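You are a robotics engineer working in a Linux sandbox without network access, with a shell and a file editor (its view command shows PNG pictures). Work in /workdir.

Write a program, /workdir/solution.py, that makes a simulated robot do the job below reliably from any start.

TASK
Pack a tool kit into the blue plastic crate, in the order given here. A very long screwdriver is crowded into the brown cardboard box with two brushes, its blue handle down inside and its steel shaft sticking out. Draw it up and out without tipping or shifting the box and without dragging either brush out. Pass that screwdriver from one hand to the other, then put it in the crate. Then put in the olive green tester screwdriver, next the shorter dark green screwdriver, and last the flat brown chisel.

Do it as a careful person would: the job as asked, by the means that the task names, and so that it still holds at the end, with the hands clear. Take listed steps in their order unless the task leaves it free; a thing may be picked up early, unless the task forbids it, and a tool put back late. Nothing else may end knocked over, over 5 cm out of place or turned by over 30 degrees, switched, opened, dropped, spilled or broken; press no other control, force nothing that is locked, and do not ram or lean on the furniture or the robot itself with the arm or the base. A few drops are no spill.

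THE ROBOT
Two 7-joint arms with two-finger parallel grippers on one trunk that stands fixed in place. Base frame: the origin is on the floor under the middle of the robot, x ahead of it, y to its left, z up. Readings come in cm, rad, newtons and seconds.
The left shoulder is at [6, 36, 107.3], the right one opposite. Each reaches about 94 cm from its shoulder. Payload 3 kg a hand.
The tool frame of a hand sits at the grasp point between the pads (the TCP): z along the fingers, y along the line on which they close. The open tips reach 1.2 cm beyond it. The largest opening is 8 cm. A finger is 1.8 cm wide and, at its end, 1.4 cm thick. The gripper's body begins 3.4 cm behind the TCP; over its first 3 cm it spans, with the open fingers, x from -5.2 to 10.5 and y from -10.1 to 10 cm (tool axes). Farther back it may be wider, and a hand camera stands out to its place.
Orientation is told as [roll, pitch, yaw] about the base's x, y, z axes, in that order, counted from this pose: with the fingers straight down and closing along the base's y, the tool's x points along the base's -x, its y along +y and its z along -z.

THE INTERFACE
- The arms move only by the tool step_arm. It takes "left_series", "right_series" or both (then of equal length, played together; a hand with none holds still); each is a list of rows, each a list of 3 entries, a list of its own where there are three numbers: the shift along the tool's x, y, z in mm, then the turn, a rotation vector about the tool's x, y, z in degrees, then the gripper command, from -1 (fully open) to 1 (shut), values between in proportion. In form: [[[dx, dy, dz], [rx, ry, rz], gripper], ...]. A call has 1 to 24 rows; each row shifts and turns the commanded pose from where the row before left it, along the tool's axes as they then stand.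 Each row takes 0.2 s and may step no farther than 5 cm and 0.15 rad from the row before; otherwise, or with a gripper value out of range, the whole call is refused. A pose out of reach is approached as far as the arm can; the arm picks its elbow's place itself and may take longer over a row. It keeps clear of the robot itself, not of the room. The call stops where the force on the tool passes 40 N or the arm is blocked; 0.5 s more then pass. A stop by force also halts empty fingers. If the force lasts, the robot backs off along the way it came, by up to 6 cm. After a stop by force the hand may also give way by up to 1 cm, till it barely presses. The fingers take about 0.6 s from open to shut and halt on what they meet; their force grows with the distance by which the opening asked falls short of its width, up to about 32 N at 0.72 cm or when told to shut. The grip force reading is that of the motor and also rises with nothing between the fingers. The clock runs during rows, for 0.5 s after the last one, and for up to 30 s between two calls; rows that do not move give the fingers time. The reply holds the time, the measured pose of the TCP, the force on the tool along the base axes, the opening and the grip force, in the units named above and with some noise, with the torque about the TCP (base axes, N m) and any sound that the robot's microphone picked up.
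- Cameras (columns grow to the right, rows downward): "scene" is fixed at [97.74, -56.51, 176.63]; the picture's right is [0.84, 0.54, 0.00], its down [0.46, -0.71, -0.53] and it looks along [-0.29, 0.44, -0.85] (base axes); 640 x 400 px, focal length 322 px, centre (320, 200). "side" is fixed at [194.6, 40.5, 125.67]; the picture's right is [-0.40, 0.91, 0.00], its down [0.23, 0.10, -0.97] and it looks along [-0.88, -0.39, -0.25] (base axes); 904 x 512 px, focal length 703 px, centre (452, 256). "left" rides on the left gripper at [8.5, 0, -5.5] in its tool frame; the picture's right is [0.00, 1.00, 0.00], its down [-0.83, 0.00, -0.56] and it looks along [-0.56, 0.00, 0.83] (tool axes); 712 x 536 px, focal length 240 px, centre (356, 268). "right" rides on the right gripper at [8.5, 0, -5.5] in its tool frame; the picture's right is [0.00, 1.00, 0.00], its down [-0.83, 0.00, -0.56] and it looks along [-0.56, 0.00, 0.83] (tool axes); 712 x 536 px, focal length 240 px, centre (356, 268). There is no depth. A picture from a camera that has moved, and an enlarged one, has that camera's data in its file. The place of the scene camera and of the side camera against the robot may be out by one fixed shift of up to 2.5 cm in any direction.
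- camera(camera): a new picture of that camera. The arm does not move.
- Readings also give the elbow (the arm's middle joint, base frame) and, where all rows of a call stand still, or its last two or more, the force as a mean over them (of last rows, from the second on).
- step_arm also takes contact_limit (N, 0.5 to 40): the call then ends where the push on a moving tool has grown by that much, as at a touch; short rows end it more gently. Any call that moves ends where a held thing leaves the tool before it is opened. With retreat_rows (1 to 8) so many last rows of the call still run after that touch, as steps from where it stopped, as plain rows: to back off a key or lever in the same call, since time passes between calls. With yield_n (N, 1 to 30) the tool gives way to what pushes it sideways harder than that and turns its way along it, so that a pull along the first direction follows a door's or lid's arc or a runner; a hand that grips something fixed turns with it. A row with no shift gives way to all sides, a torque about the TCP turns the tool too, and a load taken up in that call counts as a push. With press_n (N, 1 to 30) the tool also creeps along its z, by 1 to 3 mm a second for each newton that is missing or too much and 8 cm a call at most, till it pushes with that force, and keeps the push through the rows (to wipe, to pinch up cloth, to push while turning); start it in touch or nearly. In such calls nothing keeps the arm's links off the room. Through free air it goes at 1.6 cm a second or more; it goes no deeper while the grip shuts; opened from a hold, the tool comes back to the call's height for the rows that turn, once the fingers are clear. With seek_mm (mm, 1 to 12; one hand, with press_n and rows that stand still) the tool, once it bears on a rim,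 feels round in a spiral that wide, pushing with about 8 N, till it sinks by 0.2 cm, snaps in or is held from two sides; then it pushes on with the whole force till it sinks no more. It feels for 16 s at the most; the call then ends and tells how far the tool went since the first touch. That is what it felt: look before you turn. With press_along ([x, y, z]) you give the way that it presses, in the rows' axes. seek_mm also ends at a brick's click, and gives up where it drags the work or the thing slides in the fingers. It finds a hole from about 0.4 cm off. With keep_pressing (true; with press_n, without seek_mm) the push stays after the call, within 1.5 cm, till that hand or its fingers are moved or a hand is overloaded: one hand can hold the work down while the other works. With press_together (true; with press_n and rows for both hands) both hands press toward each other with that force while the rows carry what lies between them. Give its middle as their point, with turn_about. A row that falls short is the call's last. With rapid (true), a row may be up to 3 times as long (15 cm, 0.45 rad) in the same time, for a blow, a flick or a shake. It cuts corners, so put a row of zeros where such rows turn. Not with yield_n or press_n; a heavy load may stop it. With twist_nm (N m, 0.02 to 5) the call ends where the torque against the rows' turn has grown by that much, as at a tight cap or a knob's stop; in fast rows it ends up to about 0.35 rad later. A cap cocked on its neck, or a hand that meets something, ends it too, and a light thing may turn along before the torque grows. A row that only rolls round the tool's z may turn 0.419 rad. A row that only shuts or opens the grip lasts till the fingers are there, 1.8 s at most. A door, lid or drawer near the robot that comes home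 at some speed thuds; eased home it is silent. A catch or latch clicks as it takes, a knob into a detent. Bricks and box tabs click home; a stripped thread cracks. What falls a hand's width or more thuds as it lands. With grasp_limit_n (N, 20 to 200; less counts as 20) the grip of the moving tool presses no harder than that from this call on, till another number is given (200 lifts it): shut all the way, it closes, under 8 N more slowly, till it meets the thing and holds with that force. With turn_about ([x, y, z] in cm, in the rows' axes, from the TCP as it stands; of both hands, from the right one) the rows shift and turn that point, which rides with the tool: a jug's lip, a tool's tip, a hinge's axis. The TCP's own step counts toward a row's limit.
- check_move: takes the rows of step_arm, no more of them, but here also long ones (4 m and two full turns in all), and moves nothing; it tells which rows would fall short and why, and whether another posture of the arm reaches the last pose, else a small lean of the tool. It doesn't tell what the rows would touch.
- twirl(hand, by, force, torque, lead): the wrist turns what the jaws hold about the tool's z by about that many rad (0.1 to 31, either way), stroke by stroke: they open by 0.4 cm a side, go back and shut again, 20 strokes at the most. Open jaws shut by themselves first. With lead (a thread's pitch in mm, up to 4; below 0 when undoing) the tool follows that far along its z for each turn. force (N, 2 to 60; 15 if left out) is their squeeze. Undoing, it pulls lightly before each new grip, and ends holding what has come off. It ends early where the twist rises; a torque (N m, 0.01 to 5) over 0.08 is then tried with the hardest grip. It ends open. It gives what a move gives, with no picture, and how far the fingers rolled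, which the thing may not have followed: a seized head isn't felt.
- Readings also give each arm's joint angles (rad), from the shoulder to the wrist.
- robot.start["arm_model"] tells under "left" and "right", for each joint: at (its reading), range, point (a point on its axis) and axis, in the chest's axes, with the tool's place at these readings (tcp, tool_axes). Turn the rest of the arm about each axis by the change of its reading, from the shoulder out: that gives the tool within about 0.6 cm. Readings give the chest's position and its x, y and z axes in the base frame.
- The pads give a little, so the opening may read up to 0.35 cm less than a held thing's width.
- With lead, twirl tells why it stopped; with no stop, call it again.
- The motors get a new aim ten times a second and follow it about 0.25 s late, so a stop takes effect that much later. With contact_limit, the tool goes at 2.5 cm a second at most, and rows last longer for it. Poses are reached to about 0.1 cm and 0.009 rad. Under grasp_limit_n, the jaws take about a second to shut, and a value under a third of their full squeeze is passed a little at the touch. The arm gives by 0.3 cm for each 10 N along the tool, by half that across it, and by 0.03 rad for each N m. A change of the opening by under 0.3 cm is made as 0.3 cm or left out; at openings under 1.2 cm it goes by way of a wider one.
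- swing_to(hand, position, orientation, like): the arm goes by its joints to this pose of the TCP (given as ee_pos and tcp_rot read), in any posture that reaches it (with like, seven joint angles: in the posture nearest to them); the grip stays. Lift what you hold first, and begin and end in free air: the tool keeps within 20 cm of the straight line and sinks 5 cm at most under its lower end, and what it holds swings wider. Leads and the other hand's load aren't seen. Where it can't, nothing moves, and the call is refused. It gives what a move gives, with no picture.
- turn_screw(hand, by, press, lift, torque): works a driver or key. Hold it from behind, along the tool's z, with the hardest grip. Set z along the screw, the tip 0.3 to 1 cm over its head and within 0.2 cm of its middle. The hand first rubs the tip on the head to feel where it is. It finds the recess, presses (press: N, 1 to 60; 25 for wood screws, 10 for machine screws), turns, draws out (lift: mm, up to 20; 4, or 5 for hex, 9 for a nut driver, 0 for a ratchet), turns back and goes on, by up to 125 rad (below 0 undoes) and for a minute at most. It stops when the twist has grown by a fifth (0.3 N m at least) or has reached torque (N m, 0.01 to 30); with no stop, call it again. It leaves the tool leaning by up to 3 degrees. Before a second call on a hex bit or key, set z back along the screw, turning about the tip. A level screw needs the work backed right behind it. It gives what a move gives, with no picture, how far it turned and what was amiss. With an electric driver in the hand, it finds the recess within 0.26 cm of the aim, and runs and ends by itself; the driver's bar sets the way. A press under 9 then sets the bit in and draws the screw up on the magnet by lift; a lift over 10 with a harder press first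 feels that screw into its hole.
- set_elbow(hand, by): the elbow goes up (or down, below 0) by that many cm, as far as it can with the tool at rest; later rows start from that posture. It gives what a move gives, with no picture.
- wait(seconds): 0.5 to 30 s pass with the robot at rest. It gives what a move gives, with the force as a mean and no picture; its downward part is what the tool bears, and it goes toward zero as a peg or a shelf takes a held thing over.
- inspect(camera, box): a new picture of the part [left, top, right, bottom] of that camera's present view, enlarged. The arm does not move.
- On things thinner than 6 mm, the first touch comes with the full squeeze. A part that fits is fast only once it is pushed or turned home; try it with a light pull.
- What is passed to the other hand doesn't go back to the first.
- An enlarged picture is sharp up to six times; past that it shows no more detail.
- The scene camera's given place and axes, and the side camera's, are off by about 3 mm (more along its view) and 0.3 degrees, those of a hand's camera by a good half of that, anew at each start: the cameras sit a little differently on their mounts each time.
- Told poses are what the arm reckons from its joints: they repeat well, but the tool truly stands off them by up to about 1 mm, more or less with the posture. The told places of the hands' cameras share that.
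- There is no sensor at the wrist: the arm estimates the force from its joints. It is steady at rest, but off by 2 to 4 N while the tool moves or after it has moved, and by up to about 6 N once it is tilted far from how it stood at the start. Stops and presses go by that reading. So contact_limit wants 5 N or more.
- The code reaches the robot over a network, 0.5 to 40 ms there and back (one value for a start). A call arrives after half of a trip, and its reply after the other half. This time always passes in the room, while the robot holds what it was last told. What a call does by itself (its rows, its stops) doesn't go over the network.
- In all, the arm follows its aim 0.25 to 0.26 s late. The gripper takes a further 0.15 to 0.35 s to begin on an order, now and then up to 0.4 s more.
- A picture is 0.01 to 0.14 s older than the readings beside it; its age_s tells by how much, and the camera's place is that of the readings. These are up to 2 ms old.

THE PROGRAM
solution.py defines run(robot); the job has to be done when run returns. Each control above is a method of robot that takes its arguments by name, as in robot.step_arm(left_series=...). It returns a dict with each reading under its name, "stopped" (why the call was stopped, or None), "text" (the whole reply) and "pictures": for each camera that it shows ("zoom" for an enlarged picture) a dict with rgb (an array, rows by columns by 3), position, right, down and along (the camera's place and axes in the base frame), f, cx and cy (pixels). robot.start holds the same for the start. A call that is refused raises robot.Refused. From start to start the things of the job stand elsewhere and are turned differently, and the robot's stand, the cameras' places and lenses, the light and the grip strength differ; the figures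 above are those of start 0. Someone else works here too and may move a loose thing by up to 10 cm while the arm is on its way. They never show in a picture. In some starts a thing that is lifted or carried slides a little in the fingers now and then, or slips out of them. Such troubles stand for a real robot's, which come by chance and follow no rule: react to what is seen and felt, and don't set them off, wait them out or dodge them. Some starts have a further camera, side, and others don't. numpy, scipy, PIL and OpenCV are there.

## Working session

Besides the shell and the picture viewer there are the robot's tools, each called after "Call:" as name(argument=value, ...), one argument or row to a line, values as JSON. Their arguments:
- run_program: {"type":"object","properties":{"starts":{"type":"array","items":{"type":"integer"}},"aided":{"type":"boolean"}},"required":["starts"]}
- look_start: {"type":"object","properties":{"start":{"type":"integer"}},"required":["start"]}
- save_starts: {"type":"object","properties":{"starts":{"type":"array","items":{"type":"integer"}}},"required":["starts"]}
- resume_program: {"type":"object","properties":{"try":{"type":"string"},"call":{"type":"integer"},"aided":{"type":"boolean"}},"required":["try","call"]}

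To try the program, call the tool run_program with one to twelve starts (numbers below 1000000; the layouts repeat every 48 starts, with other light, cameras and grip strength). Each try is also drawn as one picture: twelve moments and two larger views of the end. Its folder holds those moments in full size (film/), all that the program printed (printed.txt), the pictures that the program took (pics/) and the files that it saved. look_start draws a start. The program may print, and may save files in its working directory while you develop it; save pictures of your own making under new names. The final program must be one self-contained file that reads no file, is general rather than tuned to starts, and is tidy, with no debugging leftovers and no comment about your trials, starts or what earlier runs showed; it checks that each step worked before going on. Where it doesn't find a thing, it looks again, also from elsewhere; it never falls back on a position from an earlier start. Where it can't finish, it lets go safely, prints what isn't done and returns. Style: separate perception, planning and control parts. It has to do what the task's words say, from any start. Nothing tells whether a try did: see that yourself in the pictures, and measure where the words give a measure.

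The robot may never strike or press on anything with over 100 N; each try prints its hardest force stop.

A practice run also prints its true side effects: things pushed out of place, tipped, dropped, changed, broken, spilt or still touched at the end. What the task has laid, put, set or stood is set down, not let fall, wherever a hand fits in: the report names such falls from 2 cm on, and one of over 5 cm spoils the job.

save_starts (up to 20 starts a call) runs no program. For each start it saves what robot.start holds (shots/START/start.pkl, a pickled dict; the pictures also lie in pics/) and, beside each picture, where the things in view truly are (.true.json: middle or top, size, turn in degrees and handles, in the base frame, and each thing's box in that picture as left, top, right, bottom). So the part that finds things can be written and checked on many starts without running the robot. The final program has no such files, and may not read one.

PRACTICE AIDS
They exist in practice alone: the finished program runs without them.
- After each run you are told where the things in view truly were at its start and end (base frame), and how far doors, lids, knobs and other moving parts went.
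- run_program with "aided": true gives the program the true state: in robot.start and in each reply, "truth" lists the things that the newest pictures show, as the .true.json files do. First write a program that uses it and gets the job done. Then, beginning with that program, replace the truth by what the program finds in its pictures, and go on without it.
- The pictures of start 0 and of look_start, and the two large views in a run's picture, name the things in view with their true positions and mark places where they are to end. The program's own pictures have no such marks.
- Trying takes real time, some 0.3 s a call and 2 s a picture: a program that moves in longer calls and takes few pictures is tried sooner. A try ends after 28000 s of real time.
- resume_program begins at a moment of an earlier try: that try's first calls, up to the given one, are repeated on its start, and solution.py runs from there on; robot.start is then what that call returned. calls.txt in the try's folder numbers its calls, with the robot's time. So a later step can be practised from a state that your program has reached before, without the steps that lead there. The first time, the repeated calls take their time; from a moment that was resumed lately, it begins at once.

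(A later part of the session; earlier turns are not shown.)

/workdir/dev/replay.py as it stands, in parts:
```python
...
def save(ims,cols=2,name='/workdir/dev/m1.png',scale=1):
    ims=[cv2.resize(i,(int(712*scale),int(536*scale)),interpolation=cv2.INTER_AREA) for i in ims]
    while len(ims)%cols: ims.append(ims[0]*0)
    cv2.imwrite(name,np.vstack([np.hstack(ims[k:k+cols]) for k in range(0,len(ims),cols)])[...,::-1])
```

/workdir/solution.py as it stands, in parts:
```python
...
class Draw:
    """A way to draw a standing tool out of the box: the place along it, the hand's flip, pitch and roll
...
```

```bash
cd /workdir && cat src/e_job.py
```

```text
# =============================================================================
# The job
# =============================================================================

PARKING = {hand: hand_pose((50, side * 52, 121), -side * 0.5, -0.2) for hand, side in SIDE.items()}
SURVEY = {"left": hand_pose((66, 14, 120), 0, 0.05), "right": hand_pose((66, -26, 120), 0, 0.05)}
SURVEY_CROSS = np.array([(5.5, 0, 0), (0, 4, 0), (-4, 0, 0), (0, -6, 0), (0, 0, 0)])
SURVEY_SHIFTS = np.array([(0, 0, 0), (-3, 6, -2), (-6, -4, 4)])
MOST_STEPS = 30
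MOST_REPEATS = 5
MOST_NUDGES = 3
MOST_STRAY = 16.0
AWKWARD = 16.0


class Job:
    """Packs the kit tool by tool; after a setback it looks again and goes on from what it finds."""

    def __init__(self, robot):
        self.rig = Rig(robot)
        self.room = self.planner = self.crate_in_scene = None
        self.scene, self.last_views = self.rig.first_views["scene"], []
        self.packer = self.packer_grips = self.hold = self.doubted = None
        self.last_seen = {}
        self.survey_shifts = itertools.cycle(SURVEY_SHIFTS)
        self.passed = False
        self.relaid, self.nudges, self.dead_ends, self.packed = set(), Counter(), Counter(), []

    # ---- looking ------------------------------------------------------------

    def survey_from(self, shift):
        views = {hand: [] for hand in SIDE}
        for step in SURVEY_CROSS:
            self.rig.glide({hand: shifted(SURVEY[hand], shift + step) for hand in SIDE})
            self.rig.settle()
            for hand in SIDE:
                views[hand].append(self.rig.look(hand))
        points, colours = zip(*(stereo_cloud(cross[-1], cross[:-1]) for cross in views.values()))
        self.last_views = views["left"][::2] + views["right"][-1:]
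        return build_room(np.vstack(points), np.vstack(colours), self.last_views)

    def survey(self):
        """Builds the room's model and notes where the tools lie."""
        rig, earlier = self.rig, self.room
        for shift in itertools.islice(self.survey_shifts, len(SURVEY_SHIFTS)):
            try:
                self.room = room = self.survey_from(shift)
                break
            except Setback as setback:
                print(f"Survey: {setback}; looking from elsewhere.")
        else:
            raise Halt("the bench with the crate was not found")
        if earlier:
            room.let_go = earlier.let_go
        self.planner = Planner(rig.arms, room, rig.mishaps)
        self.packer = self.packer or ("left" if room.crate[1, 3] > 0 else "right")
        self.crate_in_scene = seek_crate(self.scene, room.crate, 4, rise=2.5)[0]
        views = [rig.look_closely(hand, patch(np.r_[rig.tcp(hand)[:2, 3], room.level], (25, 28))) for hand in SIDE]
        for tool in KIT:
            if tool in self.packed:
                room.tools[tool] = earlier.tools[tool]
            else:
                self.note(tool, sight_tool(views, room, tool, np.array([60, 0, room.level]), np.array([40, 55])))
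        room.set_clutter(true_clutter(room))
        if LONG not in room.tools and (LONG not in self.last_seen or self.seen_at_box(LONG)):
            if self.note(LONG, sight_standing(self.last_views, room, LONG), LEAST_STANDING_SCORE) is not None:
                room.clear_round(LONG)

    def seen_at_box(self, tool):
        return tool in self.last_seen and self.room.over_box(self.last_seen[tool], 3)

    def survey_again(self):
        """Builds the room's model anew, from another place."""
        self.crate_moved()
        for hand in SIDE:
            self.travel(hand, SURVEY[hand])
            self.rig.grip(hand, FULL_OPENING)
        self.survey()

    def crate_moved(self):
        """Follows the crate in the scene camera; tells whether it stands elsewhere than it did."""
        view, before = self.rig.look("scene"), self.crate_in_scene
        T = follow_crate(view, self.scene, before)
        if T is None:
            return False
        self.room.move_crate(self.room.crate @ inverse(before) @ T)
        self.scene, self.crate_in_scene = view, T
        print("The crate has been moved.")
        return True

    def note(self, tool, sightings, least_score=LEAST_SCORE):
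        """Enters the best sighting of a tool in the room's model, or strikes the tool from it."""
        self.room.tools.pop(tool, None)
        if sightings and sightings[0].score > least_score:
            self.room.tools[tool] = sightings[0].pose
            self.last_seen[tool] = tool.point(sightings[0].pose)
        return self.room.tools.get(tool)

    def review_packed(self, view):
        """Enters where the packed tools lie now, as far as a view shows them."""
        for tool in self.packed:
            sightings = sight_again(view, self.room, tool, self.room.tools[tool])
            if sightings and sightings[0].score > SURE_SCORE and self.room.in_crate(tool.point(sightings[0].pose)):
                self.note(tool, sightings)

    def look_over(self, target, earlier):
        """A view down on a place, from whichever hand has the better way to it."""
        rig, options = self.rig, []
        for hand in SIDE:
            with suppress(Setback):
                T, price = self.planner.overlook(hand, rig.tcp(hand), target, rig.body(OTHER[hand]), earlier)
                options.append((price, hand, T))
        if not options:
            raise Setback("no hand can look at the place")
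        _, hand, T = min(options, key=lambda option: option[0])
        self.travel(hand, T)
        rig.grip(hand, FULL_OPENING)
        return rig.look_closely(hand, patch(target, (24, 24)))

    def search(self, tool):
        """Has the hands look for a tool from place to place. The long one may have fallen onto something,
        which takes three views to tell; till then only a sighting beyond doubt counts."""
        room, views, sightings = self.room, [], []
        for target in self.planner.search_places(self.last_seen.get(tool)):
            with suppress(Setback):
                views.append(self.look_over(target, views))
                self.review_packed(views[-1])
                sightings += sight_tool(views[-1:], room, tool, target, 28)[:1]
                sightings.sort(key=lambda s: -s.score)
                if tool is LONG and tool in room.let_go and not (sightings and sightings[0].beyond_doubt):
                    if len(views) < 3:
                        continue
                    self.last_views = views[-4:]
                    sightings = sight_propped(self.last_views, room, target) or sightings
                if self.note(tool, sightings) is not None:
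                    return

    def locate(self, tool):
        """Where a tool is; if that is not known, it is looked for."""
        if tool is LONG and tool not in self.room.tools and self.seen_at_box(tool):
            self.survey_again()
        if tool not in self.room.tools:
            unseen = tool not in self.last_seen
            self.search(tool)
            if tool not in self.room.tools:
                self.survey_again()
            elif self.room.propped(tool, self.room.tools[tool]):
                self.room.clear_round(tool)
            elif unseen:
                self.room.set_clutter(true_clutter(self.room))
        if tool not in self.room.tools:
            raise Halt(f"the {tool.name} was not found")
        return self.room.tools[tool]

    def watch(self, tcp):
        """Takes the free hand to where it sees the held tool from the side, with its hand at tcp."""
        rig, hand = self.rig, self.hold.hand
        watcher, bodies = OTHER[hand], np.vstack([rig.body(hand), rig.arms[hand].body(tcp)])
        self.travel(watcher, self.planner.side_view(rig.tcp(watcher), self.hold, tcp, bodies))

    def review_grip(self):
        """Has the free hand's camera measure how the held tool sits, if need be from a better
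        place; tells whether that has changed."""
        rig, hold = self.rig, self.hold
        tcp = rig.tcp(hold.hand)
        ends, margin = carry(tcp, hold.ends()), 3 + 0.2 * hold.lever
        for again in (False, True):
            if again:
                self.watch(tcp)
            view = rig.look_closely(OTHER[hold.hand], corners(ends.min(0) - margin, ends.max(0) + margin))
            sighting = sight_held(view, hold, tcp)
            self.check_hold()
            if sighting.score > SURE_SCORE and sighting.shown > 0.2:
                self.hold = Hold(hold.hand, hold.tool, inverse(tcp) @ sighting.pose)
                break
        return np.linalg.norm(self.hold.ends() - hold.ends(), axis=1).max() > 1.2

    # ---- moving -------------------------------------------------------------

    def holds(self, hand):
        return self.hold is not None and self.hold.hand == hand

    def check_hold(self):
        """Makes sure that the fingers still hold the tool."""
        hold = self.hold
        if hold and self.rig.opening(hold.hand) < 0.5 * min(hold.least_width, hold.tool.grips[-1][2]):
            place = hold.tool.point(self.rig.tcp(hold.hand) @ hold.grip, hold.tool.balance)
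            self.last_seen[hold.tool] = self.room.let_go[hold.tool] = place
            self.hold = None
            raise Setback(f"the {hold.tool.name} slipped out of the {hold.hand} hand")

    def route(self, hand, goal):
        rig, other = self.rig, self.rig.body(OTHER[hand])
        if self.holds(OTHER[hand]):
            other = np.vstack([other, self.hold.balls(rig.tcp(OTHER[hand]))])
        opening = max(rig.opening(hand), rig.asked[hand])
        return self.planner.route(hand, rig.tcp(hand), goal, opening, self.hold if self.holds(hand) else None, other)

    def follow(self, hand, route):
        for T in route:
            self.rig.glide({hand: T}, 0.8 if self.holds(hand) else 1.0)
            self.check_hold()
            if self.rig.stray(hand) > MOST_STRAY:
                raise Setback(f"the {hand} elbow has strayed")
            self.rig.lift_elbow(hand)

    def travel(self, hand, goal):
        """Takes a hand to a goal by a clear route; the other hand makes way if it has to."""
        if np.sum(gap(self.rig.tcp(hand), goal)) > 0.05:
            if separation(self.rig.arms[hand].body(goal), self.rig.body(OTHER[hand])) < 2:
                self.park(OTHER[hand])
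            try:
                route = self.route(hand, goal)
            except Setback:
                self.park(OTHER[hand])
                route = self.route(hand, goal)
            self.follow(hand, route)

    def park(self, hand):
        """Takes an empty hand out of the way."""
        if not self.holds(hand) and gap(self.rig.tcp(hand), PARKING[hand])[0] > 2:
            self.follow(hand, self.route(hand, PARKING[hand]))

    # ---- the steps ----------------------------------------------------------

    def hand_for(self, tool):
        """The hand that has to take a tool up for its next step."""
        return OTHER[self.packer] if tool is LONG and not self.passed else self.packer

    def purpose(self, tool):
        """What a tool is taken up for: the bounds of that step's parameters, and its cost for a hold."""
        planner = self.planner
        if self.hand_for(tool) == self.packer:
            return planner.stow_bounds(tool), planner.stow_cost
        self.packer_grips = grips = planner.stowing_grips(self.packer, tool)
        return planner.MEETING_BOUNDS, lambda hold, p: planner.meeting_cost(hold, grips, p)

    def choose_plan(self, tool, T):
        """The way to take a tool, for its next step or for laying it nearer;
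        if there is none, the way to push it out into the open."""
        planner, hand = self.planner, self.hand_for(tool)
        best, price = None, np.inf
        with suppress(Setback):
            best, price = planner.pick(hand, tool, T, *self.purpose(tool))
        if price < 5:
            return best
        price -= planner.stowing_grips(self.packer, tool)[1].min()
        helpers = (hand,) if tool is LONG and self.passed else SIDE
        for helper in () if best and tool in self.relaid else helpers:
            with suppress(Setback):
                pick, cost = planner.relay(helper, tool, T, hand)
                if cost < price:
                    best, price = pick, cost
        spent = self.nudges[tool] >= MOST_NUDGES
        if best and price > AWKWARD and not spent:
            with suppress(Setback):
                return planner.nudge(helpers, tool, T)
        if not best and spent and self.room.in_crate(tool.point(T)):
            raise Setback(f"pushing does not free the {tool.name}")
        return best or planner.nudge(helpers, tool, T)

    def last_look(self, hand, tool, T):
        """Makes sure that a tool still lies at T, by the fingers; a second look at the same place overrules it."""
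        view = self.rig.look(hand)
        there = fit_lying(view, view.clear, self.room, tool, T)
        overruled = self.doubted is not None and gap(self.doubted, T)[0] < 1.0
        self.doubted = None
        if there.shown > 0.15 and there.edges < LEAST_EDGES and not overruled:
            self.doubted = T
            raise Setback(f"the {tool.name} no longer lies by the fingers")

    def approach(self, plan, expected):
        """Brings the fingers down to a tool and tells how it lies and how much higher the bench was felt;
        or None if a close look shows that the plan no longer suits it."""
        rig, room, hand, tool = self.rig, self.room, plan.hand, plan.tool
        self.park(OTHER[hand])
        rig.asked[hand] = float(plan.opening)
        self.travel(hand, backed(plan.aim(expected, room.floor(tool.point(expected))), STAND_OFF))
        T = self.note(tool, sight_again(rig.look(hand), room, tool, expected))
        if T is None:
            raise Setback(f"the {tool.name} is not where it was seen")
        if tool.flat and T[:3, 0] @ expected[:3, 0] < 0:
            T = T @ pose(spin(EZ, np.pi), tool.length * EX)
        T = self.planner.adapt(plan, expected, T)
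        if T is None:
            return None
        aim = plan.aim(T, room.floor(tool.point(T)))
        rig.glide({hand: backed(aim, STAND_OFF - 2)})
        error = rig.touch_down(hand, shifted(aim, -SKIM * EZ))
        if error is not None:
            rig.glide({hand: shifted(rig.tcp(hand), SKIM * EZ)})
        self.last_look(hand, tool, shifted(T, (error or 0.0) * EZ))
        return T, error or 0.0

    def take_up(self, pick, T, error):
        """Shuts the fingers on the tool that lies between them and lifts it."""
        rig, room, hand, tool = self.rig, self.room, pick.hand, pick.tool
        hold = pick.grasp(T, room.floor(tool.point(T)))[1]
        rig.pinch(hold, 0.5 + 4 * abs(pick.way[3]))
        self.hold = hold
        del room.tools[tool]
        room.relevel(error)
        rig.creep(hand, shifted(rig.tcp(hand), self.planner.lift(tool, T) * EZ))

    def push(self, nudge, T, error):
        """Pushes the tool that lies by the finger; where it ends up has to be seen."""
        rig, hand = self.rig, nudge.hand
        del self.room.tools[nudge.tool]
        self.nudges[nudge.tool] += 1
        rig.creep(hand, shifted(rig.tcp(hand), nudge.stroke(T, self.room.level + error)[2] + SKIM * EZ), np.inf)
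        rig.creep(hand, backed(rig.tcp(hand), STAND_OFF))

    def seize(self, hold, aim):
        """Brings a hand to a tool that is off the bench and shuts it there; if that fails, it draws back."""
        rig = self.rig
        rig.creep(hold.hand, aim, 0.6)
        self.check_hold()
        try:
            rig.pinch(hold, 0.45)
        except Setback:
            rig.mishaps.append(aim)
            rig.creep(hold.hand, backed(aim, STAND_OFF))
            raise
        self.hold = hold

    def draw_out(self, draw, expected):
        """Takes a tool that stands in the box or leans on something, frees it and takes it up bit by bit;
        if it catches, or the box or a brush comes along, it lets the tool down again."""
        rig, room, hand, tool = self.rig, self.room, draw.hand, draw.tool
        self.park(OTHER[hand])
        rig.asked[hand] = draw.opening
        self.travel(hand, backed(draw.stages(expected)[0][0], STAND_OFF))
        fit, needed = (fit_propped, LEAST_SCORE) if isinstance(draw, Hoist) else (fit_standing, LEAST_STANDING_SCORE)
        sighting = fit([rig.look(hand), *self.last_views], room, tool, expected)
        del room.tools[tool]
        if sighting.score < needed:
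            raise Setback(f"the {tool.name} is not where it was seen")
        (aim, freed, drawn), hold = draw.stages(sighting.pose)
        self.seize(hold, aim)
        before = rig.look("scene")
        for place in np.linspace(freed, drawn, 4):
            if not rig.creep(hand, place, np.inf) or not box_at_rest(rig.look("scene"), before, room):
                rig.mishaps.append(freed)
                rig.creep(hand, freed, np.inf)
                rig.creep(hand, aim, np.inf)
                rig.grip(hand, draw.opening)
                self.hold = None
                rig.creep(hand, backed(rig.tcp(hand), STAND_OFF))
                raise Setback(f"the {tool.name} caught on something")

    def make_room(self, tool, T):
        """If a packed tool keeps the hand from a fallen one and can itself be taken,
        has it and those after it laid anew; tells whether it does."""
        for k, other in reversed(list(enumerate(self.packed))):
            place = self.room.tools.pop(other)
            freed = self.planner.awkwardness([self.packer], tool, T) < AWKWARD
            self.room.tools[other] = place
            if freed and self.planner.awkwardness([self.packer], other, place) < AWKWARD:
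                print(f"The {other.name} has to make room for the {tool.name}.")
                del self.packed[k:]
                return True
        return False

    def leave(self, tool):
        print(f"The {tool.name} is left as it lies in the crate; no hand fits in to set it down again.")
        self.packed.append(tool)

    def lies_in_place(self, tool):
        """Whether a tool lies in the crate with no step left to do before that."""
        if self.hold or self.hand_for(tool) != self.packer:
            return False
        middle = tool.point(self.locate(tool))
        return self.room.in_crate(middle) and middle[2] < self.room.level + CRATE_SIZE[2] - 2

    def fetch(self, tool):
        """Takes a tool up, or pushes it to where it can be taken."""
        expected = self.locate(tool)
        try:
            plan = self.choose_plan(tool, expected)
        except Setback:
            self.dead_ends[tool] += 1
            if self.dead_ends[tool] > 1 and self.lies_in_place(tool):
                if self.dead_ends[tool] > 2 or not self.make_room(tool, expected):
                    self.leave(tool)
                return
            del self.room.tools[tool]
            if self.dead_ends[tool] == 2:
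                self.survey_again()
            raise
        if isinstance(plan, Draw):
            self.draw_out(plan, expected)
        elif reached := self.approach(plan, expected):
            (self.take_up if isinstance(plan, Pick) else self.push)(plan, *reached)
        if self.hold and plan.relay:
            self.lay_nearer()

    def hand_over(self):
        """Passes the held tool to the other hand."""
        rig, planned = self.rig, self.hold
        giver, taker = planned.hand, OTHER[planned.hand]
        giving, taking, taken = self.planner.meet(planned, self.packer_grips, rig.tcp(giver))
        opening = float(taken.width + 3.5)
        if separation(rig.body(taker), place_balls(giving, HAND)) < 15:
            self.park(taker)
        self.travel(giver, giving)
        rig.asked[taker] = opening
        self.travel(taker, backed(taking, STAND_OFF))
        self.review_grip()
        aim = rig.tcp(giver) @ self.hold.grip @ inverse(giving @ planned.grip) @ taking
        if gap(aim, taking)[0] > 4:
            return
        self.travel(taker, backed(aim, STAND_OFF - 2))
        self.seize(taken, aim)
        self.passed = True
        rig.grip(giver, planned.width + 3.5)
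        rig.creep(giver, backed(rig.tcp(giver), STAND_OFF))
        self.check_hold()

    def release(self, rise):
        """Lets go of the tool, which rests on something, and rises; tells where it should now lie."""
        rig, hand, tool = self.rig, self.hold.hand, self.hold.tool
        self.check_hold()
        T = rig.tcp(hand) @ self.hold.grip
        rig.grip(hand, self.hold.width + RELEASE_GAP)
        self.hold = None
        self.last_seen[tool] = self.room.let_go[tool] = middle = tool.point(T)
        self.room.tools[tool] = tool.lying_at(middle, heading(T), self.room.floor(middle))
        rig.creep(hand, shifted(rig.tcp(hand), rise * EZ))
        return self.room.tools[tool]

    def set_down(self, berth):
        """Lowers the held tool to its berth and lets go; tells where it should now lie."""
        rig, hand = self.rig, self.hold.hand
        if berth.gap > 0.3:
            rig.creep(hand, berth.tcp, 1.0)
        elif rig.touch_down(hand, shifted(berth.tcp, -berth.gap * EZ), 1.2) is not None:
            rig.glide({hand: shifted(rig.tcp(hand), (SKIM + abs(berth.tcp[2, 1]) * RELEASE_GAP / 2) * EZ)})
        return self.release(berth.rise)

    def lay_nearer(self):
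        """Lays the held tool on the open bench, where the hand that needs it can take it well."""
        hand, tool = self.hold.hand, self.hold.tool
        berth = self.planner.rest(self.hold, self.rig.tcp(hand), self.hand_for(tool))
        self.travel(hand, shifted(berth.tcp, berth.rise * EZ))
        self.relaid.add(tool)
        self.set_down(berth)

    def stow(self):
        """Lays the held tool in the crate and makes sure that it lies there."""
        rig, room, hand, tool = self.rig, self.room, self.hold.hand, self.hold.tool
        self.crate_moved()
        try:
            berth = self.planner.stow(self.hold, rig.tcp(hand))
        except Setback:
            return self.lay_nearer()
        entry = shifted(berth.tcp, berth.rise * EZ)
        if tool is LONG:
            self.watch(entry)
        self.travel(hand, entry)
        if self.crate_moved() or (tool is LONG and self.review_grip()):
            return
        expected = self.set_down(berth)
        view = rig.look(hand)
        self.note(tool, sight_again(view, room, tool, expected))
        if self.crate_moved():
            room.tools.pop(tool, None)
        else:
            self.review_packed(view)
        T = self.locate(tool)
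        if room.in_crate(tool.point(T)) and not room.propped(tool, T):
            print(f"The {tool.name} is in the crate.")
            self.packed.append(tool)

    def untangle(self, hand):
        """Brings an arm whose elbow has strayed back to its usual posture, stretched out high over the bench."""
        rig = self.rig
        self.park(OTHER[hand])
        high = rig.tcp(hand)
        high[2, 3] = max(high[2, 3], self.room.level + 40)
        rig.creep(hand, high, np.inf)
        rig.unwind(hand)
        rig.glide({hand: hand_pose((72, SIDE[hand] * 26, high[2, 3]), coordinates(rig.tcp(hand))[5])})
        rig.lift_elbow(hand)
        rig.resume_posture(hand)

    def withdraw(self, hand):
        """Takes a hand that is down at the bench away from it; a held tool goes straight up."""
        rig, T = self.rig, self.rig.tcp(hand)
        if self.holds(hand):
            rig.creep(hand, shifted(T, self.planner.lift(self.hold.tool, T @ self.hold.grip) * EZ))
        else:
            rig.grip(hand, max(rig.opening(hand), rig.asked[hand]))
            rig.creep(hand, shifted(T, 6 * EZ) if self.room.in_crate(T[:3, 3]) else backed(T, 8))

    def recover(self):
        """After a setback, finds out what is still held and draws the hands back from whatever they are near."""
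        if self.hold:
            with suppress(Setback):
                self.rig.grip(self.hold.hand, 0)
                self.check_hold()
        for hand in SIDE:
            if self.rig.tcp(hand)[2, 3] < self.room.level + (LIFT if self.holds(hand) else 6):
                with suppress(Setback):
                    self.withdraw(hand)
            if self.rig.stray(hand) > MOST_STRAY:
                with suppress(Setback):
                    self.untangle(hand)

    def advance(self, tool):
        """Takes the next step with a tool."""
        if self.hold is None:
            self.fetch(tool)
        elif self.hold.hand != self.hand_for(tool):
            self.lay_nearer()
        elif self.hold.hand == self.packer:
            self.stow()
        else:
            self.hand_over()

    def pack(self, tool):
        """Takes steps with a tool till it has been seen to lie in the crate, or an earlier one has to make room."""
        setbacks, before = Counter(), len(self.packed)
        for _ in range(MOST_STEPS):
            try:
                self.advance(tool)
            except Setback as setback:
                print(f"Setback: {setback}.")
                setbacks[str(setback)] += 1
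                self.recover()
            if len(self.packed) != before:
                return
            if max(setbacks.values(), default=0) > MOST_REPEATS:
                break
        if not self.lies_in_place(tool):
            raise Halt(f"the {tool.name} could not be packed")
        self.leave(tool)

    def lower_here(self):
        """Sets the held tool down on whatever is under it."""
        hand, tcp = self.hold.hand, self.rig.tcp(self.hold.hand)
        height = self.planner.headroom(np.vstack([self.hold.balls(tcp), self.rig.body(hand)]))
        self.rig.touch_down(hand, shifted(tcp, -height * EZ), np.inf)
        self.rig.glide({hand: shifted(self.rig.tcp(hand), 3 * SKIM * EZ)})
        self.release(2 * LIFT)

    def finish(self):
        """Sets down what is still held and takes the hands out of the way."""
        for way in (self.lay_nearer, self.lower_here):
            if self.hold:
                with suppress(Setback):
                    way()
        for hand in (*SIDE, *SIDE):
            with suppress(Setback):
                self.park(hand)


def run(robot):
    job = Job(robot)
    try:
        job.survey()
        while len(job.packed) < len(KIT):
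            job.pack(KIT[len(job.packed)])
    except (Halt, Setback) as reason:
        print(f"Stopped: {reason}.")
        print("Not packed: " + ", ".join(tool.name for tool in KIT if tool not in job.packed) + ".")
    if job.planner:
        job.finish()
```

```bash
cd /workdir && cp solution.py dev/solution_058.py && rm -rf dev/src_058 && cp -r src dev/src_058
```

```text
(no output)
```

Call:
run_program(
  starts=[1073,1074,1075,1076,1077,1078,1079,1080,1081,1082,1083,1084],
  aided=false,
)

```text
start 1073: the program ran to its end; ended at 298 s after 128 calls; force stops 0; side effects: none; picture: runs/058_start1073/film.png
truly, at the start (base frame, cm): screwdriver middle [76.7, -25.6, 76.1], turned -90.0 degrees; resale crate top [89.6, 25.4, 76.2], turned -176.0 degrees; tester screwdriver middle [55.2, -12.9, 75.7], turned 1.0 degrees; screwdriver middle [69.0, -6.5, 75.8], turned -26.0 degrees; cold chisel middle [59.6, -5.4, 75.5], turned -107.0 degrees; box middle [99.6, -8.2, 82.5], turned -166.0 degrees; plastic crate middle [89.6, 25.4, 83.5], turned -176.0 degrees
truly, at the end (base frame, cm): screwdriver middle [89.2, 26.4, 77.2], turned 36.0 degrees; resale crate top [89.6, 25.4, 76.2], turned -176.0 degrees; tester screwdriver middle [80.7, 27.6, 76.9], turned 33.0 degrees; screwdriver middle [88.7, 18.0, 76.9], turned -101.0 degrees; cold chisel middle [84.3, 26.8, 76.7], turned -140.0 degrees; box middle [99.6, -8.2, 82.5], turned -166.0 degrees
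The long screwdriver is in the crate.
The tester screwdriver is in the crate.
The short screwdriver is in the crate.
The chisel is in the crate.

start 1074: the program ran to its end; ended at 352 s after 142 calls; force stops 0; side effects: none; picture: runs/058_start1074/film.png
truly, at the start (base frame, cm): screwdriver middle [81.9, -30.3, 76.0], turned -86.0 degrees; resale crate top [85.9, 23.6, 76.2], turned 162.0 degrees; tester screwdriver middle [64.3, -17.1, 75.7], turned -4.0 degrees; screwdriver middle [66.9, -11.1, 75.8], turned 171.0 degrees; cold chisel middle [59.4, -25.0, 75.5], turned 164.0 degrees; box middle [93.0, -16.1, 82.5], turned 49.0 degrees
truly, at the end (base frame, cm): screwdriver middle [86.6, 25.1, 77.2], turned 11.0 degrees; resale crate top [85.9, 23.6, 76.2], turned 162.0 degrees; tester screwdriver middle [80.6, 30.8, 76.9], turned 22.0 degrees; screwdriver middle [83.2, 17.5, 76.9], turned -149.0 degrees; cold chisel middle [86.2, 29.4, 76.7], turned -143.0 degrees; box middle [93.0, -16.1, 82.5], turned 49.0 degrees
The long screwdriver is in the crate.
The tester screwdriver is in the crate.
The short screwdriver is in the crate.
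The chisel is in the crate.

start 1075: the program ran to its end; ended at 382 s after 168 calls; force stops 0; side effects: none; picture: runs/058_start1075/film.png
truly, at the start (base frame, cm): screwdriver middle [71.7, -20.6, 76.1], turned -90.0 degrees; resale crate top [66.4, 28.3, 76.2], turned 161.0 degrees; tester screwdriver middle [47.1, -1.6, 75.7], turned -77.0 degrees; screwdriver middle [64.8, 0.2, 75.8], turned 60.0 degrees; cold chisel middle [47.8, -16.5, 75.5], turned 111.0 degrees; box middle [97.4, -6.7, 82.5], turned 117.0 degrees; plastic crate middle [66.4, 28.3, 83.5], turned 161.0 degrees
truly, at the end (base frame, cm): screwdriver middle [66.4, 27.5, 77.2], turned -169.0 degrees; resale crate top [66.4, 28.3, 76.2], turned 161.0 degrees; tester screwdriver middle [61.7, 33.4, 76.9], turned 11.0 degrees; screwdriver middle [76.2, 24.2, 76.9], turned 19.0 degrees; cold chisel middle [69.4, 34.7, 76.7], turned 117.0 degrees; box middle [97.4, -6.7, 82.5], turned 117.0 degrees
Setback: a move was stopped: stopped in row 7 (right hand): the held thing left the tool; the commanded pose is now the measured one.
The long screwdriver is in the crate.
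Setback: the left hand lost what it held.
The tester screwdriver is in the crate.
The short screwdriver is in the crate.
The chisel is in the crate.

start 1076: the program ran to its end; ended at 301 s after 132 calls; force stops 0; side effects: none; picture: runs/058_start1076/film.png
truly, at the start (base frame, cm): screwdriver middle [71.7, -30.6, 76.1], turned -90.0 degrees; resale crate top [70.0, 30.7, 76.2], turned -178.0 degrees; tester screwdriver middle [58.6, 0.6, 75.7], turned -142.0 degrees; screwdriver middle [50.2, -15.9, 75.8], turned 136.0 degrees; cold chisel middle [47.3, -37.9, 75.5], turned -77.0 degrees; box middle [83.7, -26.5, 82.5], turned 101.0 degrees; hand brush middle [84.9, -32.5, 89.4], turned 101.0 degrees; plastic crate middle [70.0, 30.7, 83.5], turned -178.0 degrees; wire brush middle [80.3, -32.1, 86.1], turned 99.0 degrees
truly, at the end (base frame, cm): screwdriver middle [69.9, 31.8, 77.2], turned 148.0 degrees; resale crate top [70.0, 30.7, 76.2], turned -178.0 degrees; tester screwdriver middle [60.3, 25.0, 76.9], turned -130.0 degrees; screwdriver middle [76.0, 36.7, 76.9], turned 136.0 degrees; cold chisel middle [69.0, 24.0, 76.7], turned -79.0 degrees; box middle [83.7, -26.5, 82.5], turned 101.0 degrees
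The long screwdriver is in the crate.
The tester screwdriver is in the crate.
The short screwdriver is in the crate.
The chisel is in the crate.

start 1077: the program ran to its end; ended at 337 s after 131 calls; force stops 0; side effects: none; picture: runs/058_start1077/film.png
truly, at the start (base frame, cm): screwdriver middle [81.7, -25.6, 76.1], turned -90.0 degrees; resale crate top [95.3, 25.9, 76.2], turned -10.0 degrees; tester screwdriver middle [66.2, -4.1, 75.7], turned -16.0 degrees; screwdriver middle [75.1, -6.2, 75.8], turned -96.0 degrees; cold chisel middle [56.6, -17.3, 75.5], turned 73.0 degrees; box middle [108.9, -9.5, 82.5], turned -172.0 degrees
truly, at the end (base frame, cm): screwdriver middle [96.8, 28.7, 77.2], turned 19.0 degrees; resale crate top [95.3, 25.9, 76.2], turned -10.0 degrees; tester screwdriver middle [85.8, 30.7, 76.8], turned 6.0 degrees; screwdriver middle [87.2, 28.0, 76.9], turned -7.0 degrees; cold chisel middle [87.7, 32.2, 77.1], turned -54.0 degrees; box middle [108.9, -9.5, 82.5], turned -172.0 degrees
The long screwdriver is in the crate.
The tester screwdriver is in the crate.
The short screwdriver is in the crate.
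The chisel is in the crate.

start 1078: the program ran to its end; ended at 307 s after 130 calls; force stops 0; side effects: none; picture: runs/058_start1078/film.png
truly, at the start (base frame, cm): screwdriver middle [68.0, -26.8, 76.0], turned -83.0 degrees; resale crate top [78.7, 29.3, 76.2], turned 104.0 degrees; tester screwdriver middle [54.1, -1.5, 75.7], turned -53.0 degrees; screwdriver middle [66.2, -6.3, 75.8], turned -174.0 degrees; cold chisel middle [73.4, 0.9, 75.5], turned -150.0 degrees; box middle [85.1, -23.2, 82.5], turned 49.0 degrees; hand brush middle [80.5, -27.6, 89.2], turned 48.0 degrees; wire brush middle [78.9, -23.9, 86.0], turned 51.0 degrees; plastic crate middle [78.7, 29.3, 83.5], turned 104.0 degrees
truly, at the end (base frame, cm): screwdriver middle [77.1, 29.4, 77.2], turned 134.0 degrees; resale crate top [78.7, 29.3, 76.2], turned 104.0 degrees; tester screwdriver middle [81.6, 35.2, 76.9], turned -30.0 degrees; screwdriver middle [76.2, 21.2, 76.9], turned 149.0 degrees; cold chisel middle [72.6, 27.1, 76.7], turned -25.0 degrees; box middle [85.1, -23.2, 82.5], turned 49.0 degrees
The long screwdriver is in the crate.
The tester screwdriver is in the crate.
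The short screwdriver is in the crate.
The chisel is in the crate.

start 1079: the program ran to its end; ended at 429 s after 200 calls; force stops 0; side effects: none; picture: runs/058_start1079/film.png
truly, at the start (base frame, cm): screwdriver middle [76.7, -20.6, 76.1], turned -90.0 degrees; resale crate top [79.0, 31.2, 76.2], turned 176.0 degrees; tester screwdriver middle [57.0, 3.8, 75.7], turned 84.0 degrees; screwdriver middle [63.9, -4.7, 75.8], turned 44.0 degrees; cold chisel middle [57.1, -20.0, 75.5], turned -38.0 degrees; box middle [100.0, -10.7, 82.5], turned -128.0 degrees; plastic crate middle [79.0, 31.2, 83.5], turned 176.0 degrees
truly, at the end (base frame, cm): screwdriver middle [78.9, 30.3, 77.2], turned -36.0 degrees; resale crate top [79.0, 31.2, 76.2], turned 176.0 degrees; tester screwdriver middle [84.3, 35.4, 76.9], turned 127.0 degrees; screwdriver middle [69.5, 30.3, 76.9], turned -6.0 degrees; cold chisel middle [79.8, 36.2, 76.7], turned -77.0 degrees; box middle [100.0, -10.7, 82.5], turned -128.0 degrees
The long screwdriver is in the crate.
Setback: a move was stopped: stopped in row 9 (left hand): the held thing left the tool; the commanded pose is now the measured one.
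The tester screwdriver is in the crate.
Setback: a move was stopped: stopped in row 9 (left hand): the held thing left the tool; the commanded pose is now the measured one.
Setback: a move was stopped: stopped in row 10 (left hand): the held thing left the tool; the commanded pose is now the measured one.
The short screwdriver is in the crate.
Setback: a move was stopped: stopped in row 8 (left hand): the held thing left the tool; the commanded pose is now the measured one.
The chisel is in the crate.

start 1080: the program ran to its end; ended at 323 s after 130 calls; force stops 0; side effects: none; picture: runs/058_start1080/film.png
truly, at the start (base frame, cm): screwdriver middle [76.7, -20.6, 76.1], turned -90.0 degrees; resale crate top [76.2, 33.1, 76.2], turned 1.0 degrees; tester screwdriver middle [51.7, 7.6, 75.7], turned -99.0 degrees; screwdriver middle [56.4, -4.0, 75.8], turned 142.0 degrees; cold chisel middle [57.9, -34.4, 75.5], turned -92.0 degrees; box middle [93.9, -16.1, 82.5], turned 106.0 degrees; plastic crate middle [76.2, 33.1, 83.5], turned 1.0 degrees
truly, at the end (base frame, cm): screwdriver middle [77.5, 30.0, 77.2], turned -28.0 degrees; resale crate top [76.2, 33.1, 76.2], turned 1.0 degrees; tester screwdriver middle [82.9, 35.2, 76.9], turned -45.0 degrees; screwdriver middle [66.3, 26.9, 76.9], turned -127.0 degrees; cold chisel middle [72.9, 38.9, 76.7], turned 137.0 degrees; box middle [93.9, -16.1, 82.5], turned 106.0 degrees
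The long screwdriver is in the crate.
The tester screwdriver is in the crate.
The short screwdriver is in the crate.
The chisel is in the crate.

start 1081: the program ran to its end; ended at 344 s after 144 calls; force stops 0; side effects: none; picture: runs/058_start1081/film.png
truly, at the start (base frame, cm): screwdriver middle [81.7, -25.6, 76.1], turned -90.0 degrees; resale crate top [80.0, 32.8, 76.2], turned 6.0 degrees; tester screwdriver middle [57.5, -1.8, 75.7], turned -38.0 degrees; screwdriver middle [71.5, -9.4, 75.8], turned 115.0 degrees; cold chisel middle [71.8, 1.1, 75.5], turned -37.0 degrees; box middle [93.7, 2.4, 82.5], turned -150.0 degrees; plastic crate middle [80.0, 32.8, 83.5], turned 6.0 degrees
truly, at the end (base frame, cm): screwdriver middle [79.9, 33.7, 77.2], turned 36.0 degrees; resale crate top [80.0, 32.8, 76.2], turned 6.0 degrees; tester screwdriver middle [88.7, 28.1, 76.9], turned -46.0 degrees; screwdriver middle [73.5, 37.3, 76.9], turned 51.0 degrees; cold chisel middle [82.2, 26.0, 76.7], turned -80.0 degrees; box middle [93.7, 2.4, 82.5], turned -150.0 degrees
The long screwdriver is in the crate.
The tester screwdriver is in the crate.
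The short screwdriver is in the crate.
The chisel is in the crate.

start 1082: the program ran to its end; ended at 445 s after 200 calls; force stops 0; side effects: none; picture: runs/058_start1082/film.png
truly, at the start (base frame, cm): screwdriver middle [74.0, -27.0, 76.0], turned -86.0 degrees; resale crate top [75.8, 26.4, 76.2], turned -1.0 degrees; tester screwdriver middle [61.1, -2.4, 75.7], turned -164.0 degrees; screwdriver middle [64.6, -13.1, 75.8], turned -55.0 degrees; cold chisel middle [50.9, -28.9, 75.5], turned 93.0 degrees; box middle [81.5, -2.8, 82.6], turned -120.0 degrees; hand brush middle [84.7, 2.6, 89.4], turned -121.0 degrees
truly, at the end (base frame, cm): screwdriver middle [76.2, 27.3, 77.2], turned 30.0 degrees; resale crate top [75.8, 26.4, 76.2], turned -1.0 degrees; tester screwdriver middle [82.1, 23.2, 76.9], turned -155.0 degrees; screwdriver middle [69.1, 32.3, 76.9], turned 43.0 degrees; cold chisel middle [73.1, 19.6, 76.7], turned 61.0 degrees; box middle [81.6, -2.6, 82.6], turned -121.0 degrees
The long screwdriver is in the crate.
The tester screwdriver is in the crate.
Setback: a move was stopped: stopped in row 9 (left hand): the held thing left the tool; the commanded pose is now the measured one.
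The short screwdriver is in the crate.
Setback: the left hand lost what it held.
Setback: a move was stopped: stopped in row 4 (left hand): the held thing left the tool; the commanded pose is now the measured one.
The chisel is in the crate.

start 1083: the program ran to its end; ended at 416 s after 174 calls; force stops 0; side effects: none; picture: runs/058_start1083/film.png
truly, at the start (base frame, cm): screwdriver middle [81.7, -30.6, 76.1], turned -90.0 degrees; resale crate top [98.3, 26.5, 76.2], turned -176.0 degrees; tester screwdriver middle [55.0, -13.9, 75.7], turned -74.0 degrees; screwdriver middle [65.7, -8.3, 75.8], turned 93.0 degrees; cold chisel middle [58.5, -34.7, 75.5], turned -168.0 degrees; box middle [103.2, -8.2, 82.5], turned 101.0 degrees
truly, at the end (base frame, cm): screwdriver middle [98.4, 31.6, 77.2], turned 22.0 degrees; resale crate top [98.6, 26.5, 76.2], turned -176.0 degrees; tester screwdriver middle [87.5, 24.0, 76.9], turned -170.0 degrees; screwdriver middle [89.8, 17.1, 76.9], turned 18.0 degrees; cold chisel middle [89.1, 21.7, 76.7], turned 173.0 degrees; box middle [103.2, -8.2, 82.5], turned 101.0 degrees
The long screwdriver is in the crate.
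The tester screwdriver is in the crate.
The short screwdriver is in the crate.
The chisel is in the crate.

start 1084: the program ran to its end; ended at 392 s after 170 calls; force stops 0; side effects: none; picture: runs/058_start1084/film.png
truly, at the start (base frame, cm): screwdriver middle [76.7, -25.6, 76.1], turned -90.0 degrees; resale crate top [89.6, 30.1, 76.2], turned 85.0 degrees; tester screwdriver middle [62.8, 8.8, 75.7], turned -77.0 degrees; screwdriver middle [63.2, -14.2, 75.8], turned -66.0 degrees; cold chisel middle [56.9, -37.0, 75.5], turned 145.0 degrees; box middle [99.6, -15.7, 82.5], turned -61.0 degrees; plastic crate middle [89.6, 30.1, 83.5], turned 85.0 degrees
truly, at the end (base frame, cm): screwdriver middle [89.3, 30.4, 77.2], turned 53.0 degrees; resale crate top [89.6, 30.1, 76.2], turned 85.0 degrees; tester screwdriver middle [84.6, 33.1, 76.9], turned 13.0 degrees; screwdriver middle [85.2, 37.2, 76.9], turned -151.0 degrees; cold chisel middle [89.5, 24.4, 77.5], turned 170.0 degrees; box middle [99.6, -15.7, 82.5], turned -61.0 degrees
The long screwdriver is in the crate.
Setback: a move was stopped: stopped in row 15 (left hand): the held thing left the tool; the commanded pose is now the measured one.
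The tester screwdriver is in the crate.
Setback: a move was stopped: stopped in row 6 (left hand): the held thing left the tool; the commanded pose is now the measured one.
The short screwdriver is in the crate.
The chisel is in the crate.
```

View /workdir/runs/058_start1084/film.png

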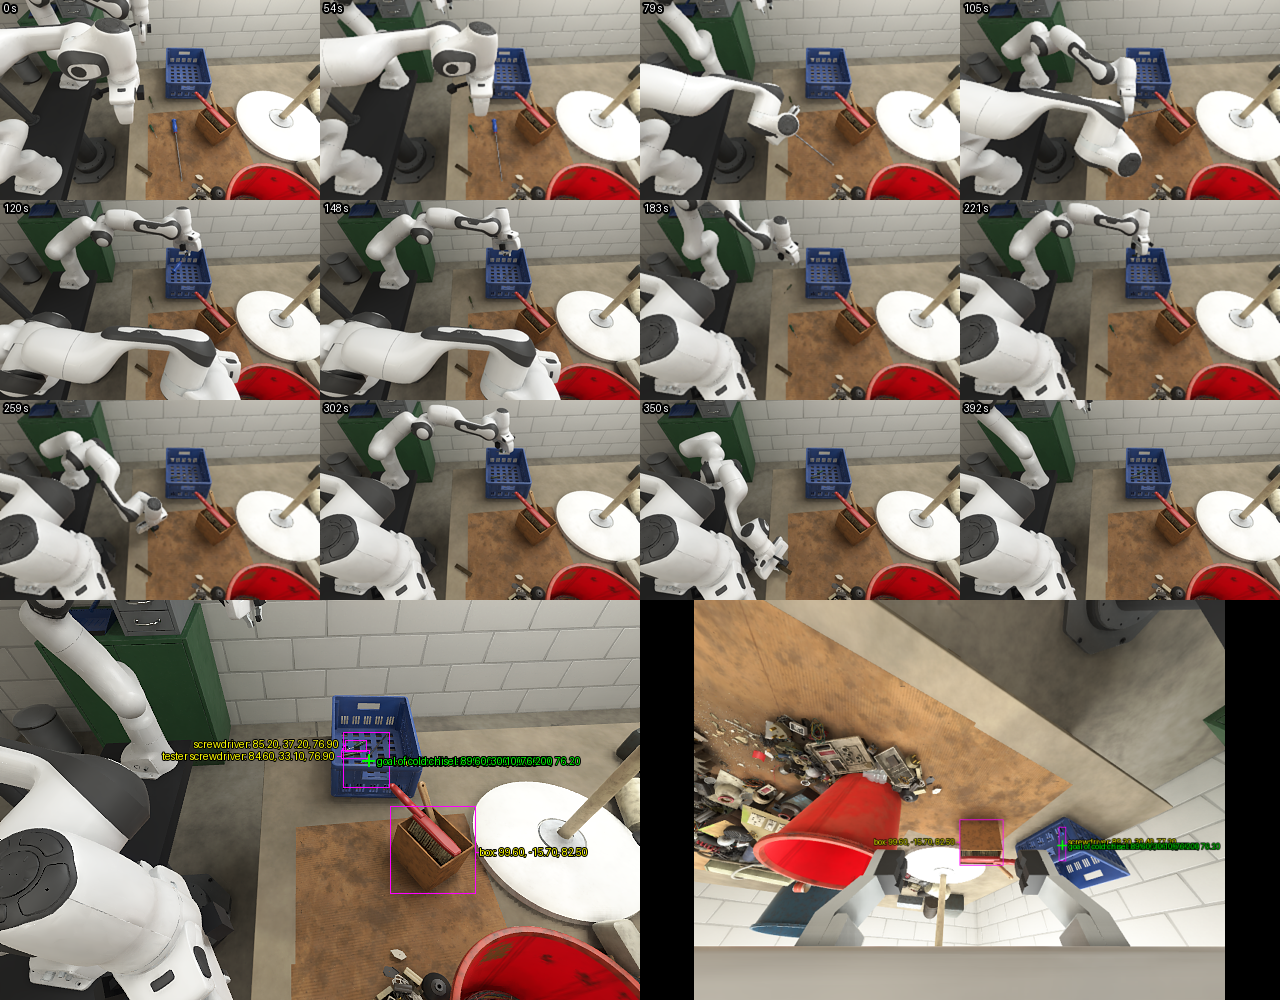

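```bash
cd /workdir
ls runs/058_start1084 runs/058_start1084/film; cat runs/058_start1084/printed.txt | head -20
```

```text
runs/058_start1084:
calls.txt
film
film.png
pics
printed.txt
solution.py

runs/058_start1084/film:
00_0s.png
01_54s.png
02_79s.png
03_105s.png
04_120s.png
05_148s.png
06_183s.png
07_221s.png
08_259s.png
09_302s.png
10_350s.png
11_392s.png
The long screwdriver is in the crate.
Setback: a move was stopped: stopped in row 15 (left hand): the held thing left the tool; the commanded pose is now the measured one.
The tester screwdriver is in the crate.
Setback: a move was stopped: stopped in row 6 (left hand): the held thing left the tool; the commanded pose is now the measured one.
The short screwdriver is in the crate.
The chisel is in the crate.
```

```bash
cd /workdir && cat > /tmp/last.py <<'E'
import glob, re
from PIL import Image, ImageDraw
tiles=[]
for s in range(1073,1085):
    fs=sorted(glob.glob(f'runs/058_start{s}/pics/*_left.png'))
    im=Image.open(fs[-1]).convert('RGB').resize((427,322))
    ImageDraw.Draw(im).text((4,4),f'{s} {fs[-1].split("/")[-1]}',fill=(255,255,0))
    tiles.append(im)
M=Image.new('RGB',(427*4,322*3))
for i,t in enumerate(tiles): M.paste(t,(427*(i%4),322*(i//4)))
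M.save('dev/m_last.png')
E
python3 /tmp/last.py; tail -5 runs/058_start1082/calls.txt; grep -n -i -E "trial|start [0-9]|layout|debug|run[s]?/|TODO" solution.py | head; grep -n -E "open\(|pickle|truth|\.save\(|imwrite|np\.load" solution.py | head
```

```text
196 431.1 s step_arm
197 439.3 s step_arm
198 439.3 s camera
199 439.4 s camera
200 444.6 s step_arm
831:    trials = np.random.default_rng(0).normal(0, 0.45, (1500, len(freedoms)))
844:            tried = np.vstack([best, best + trials * spread])
```

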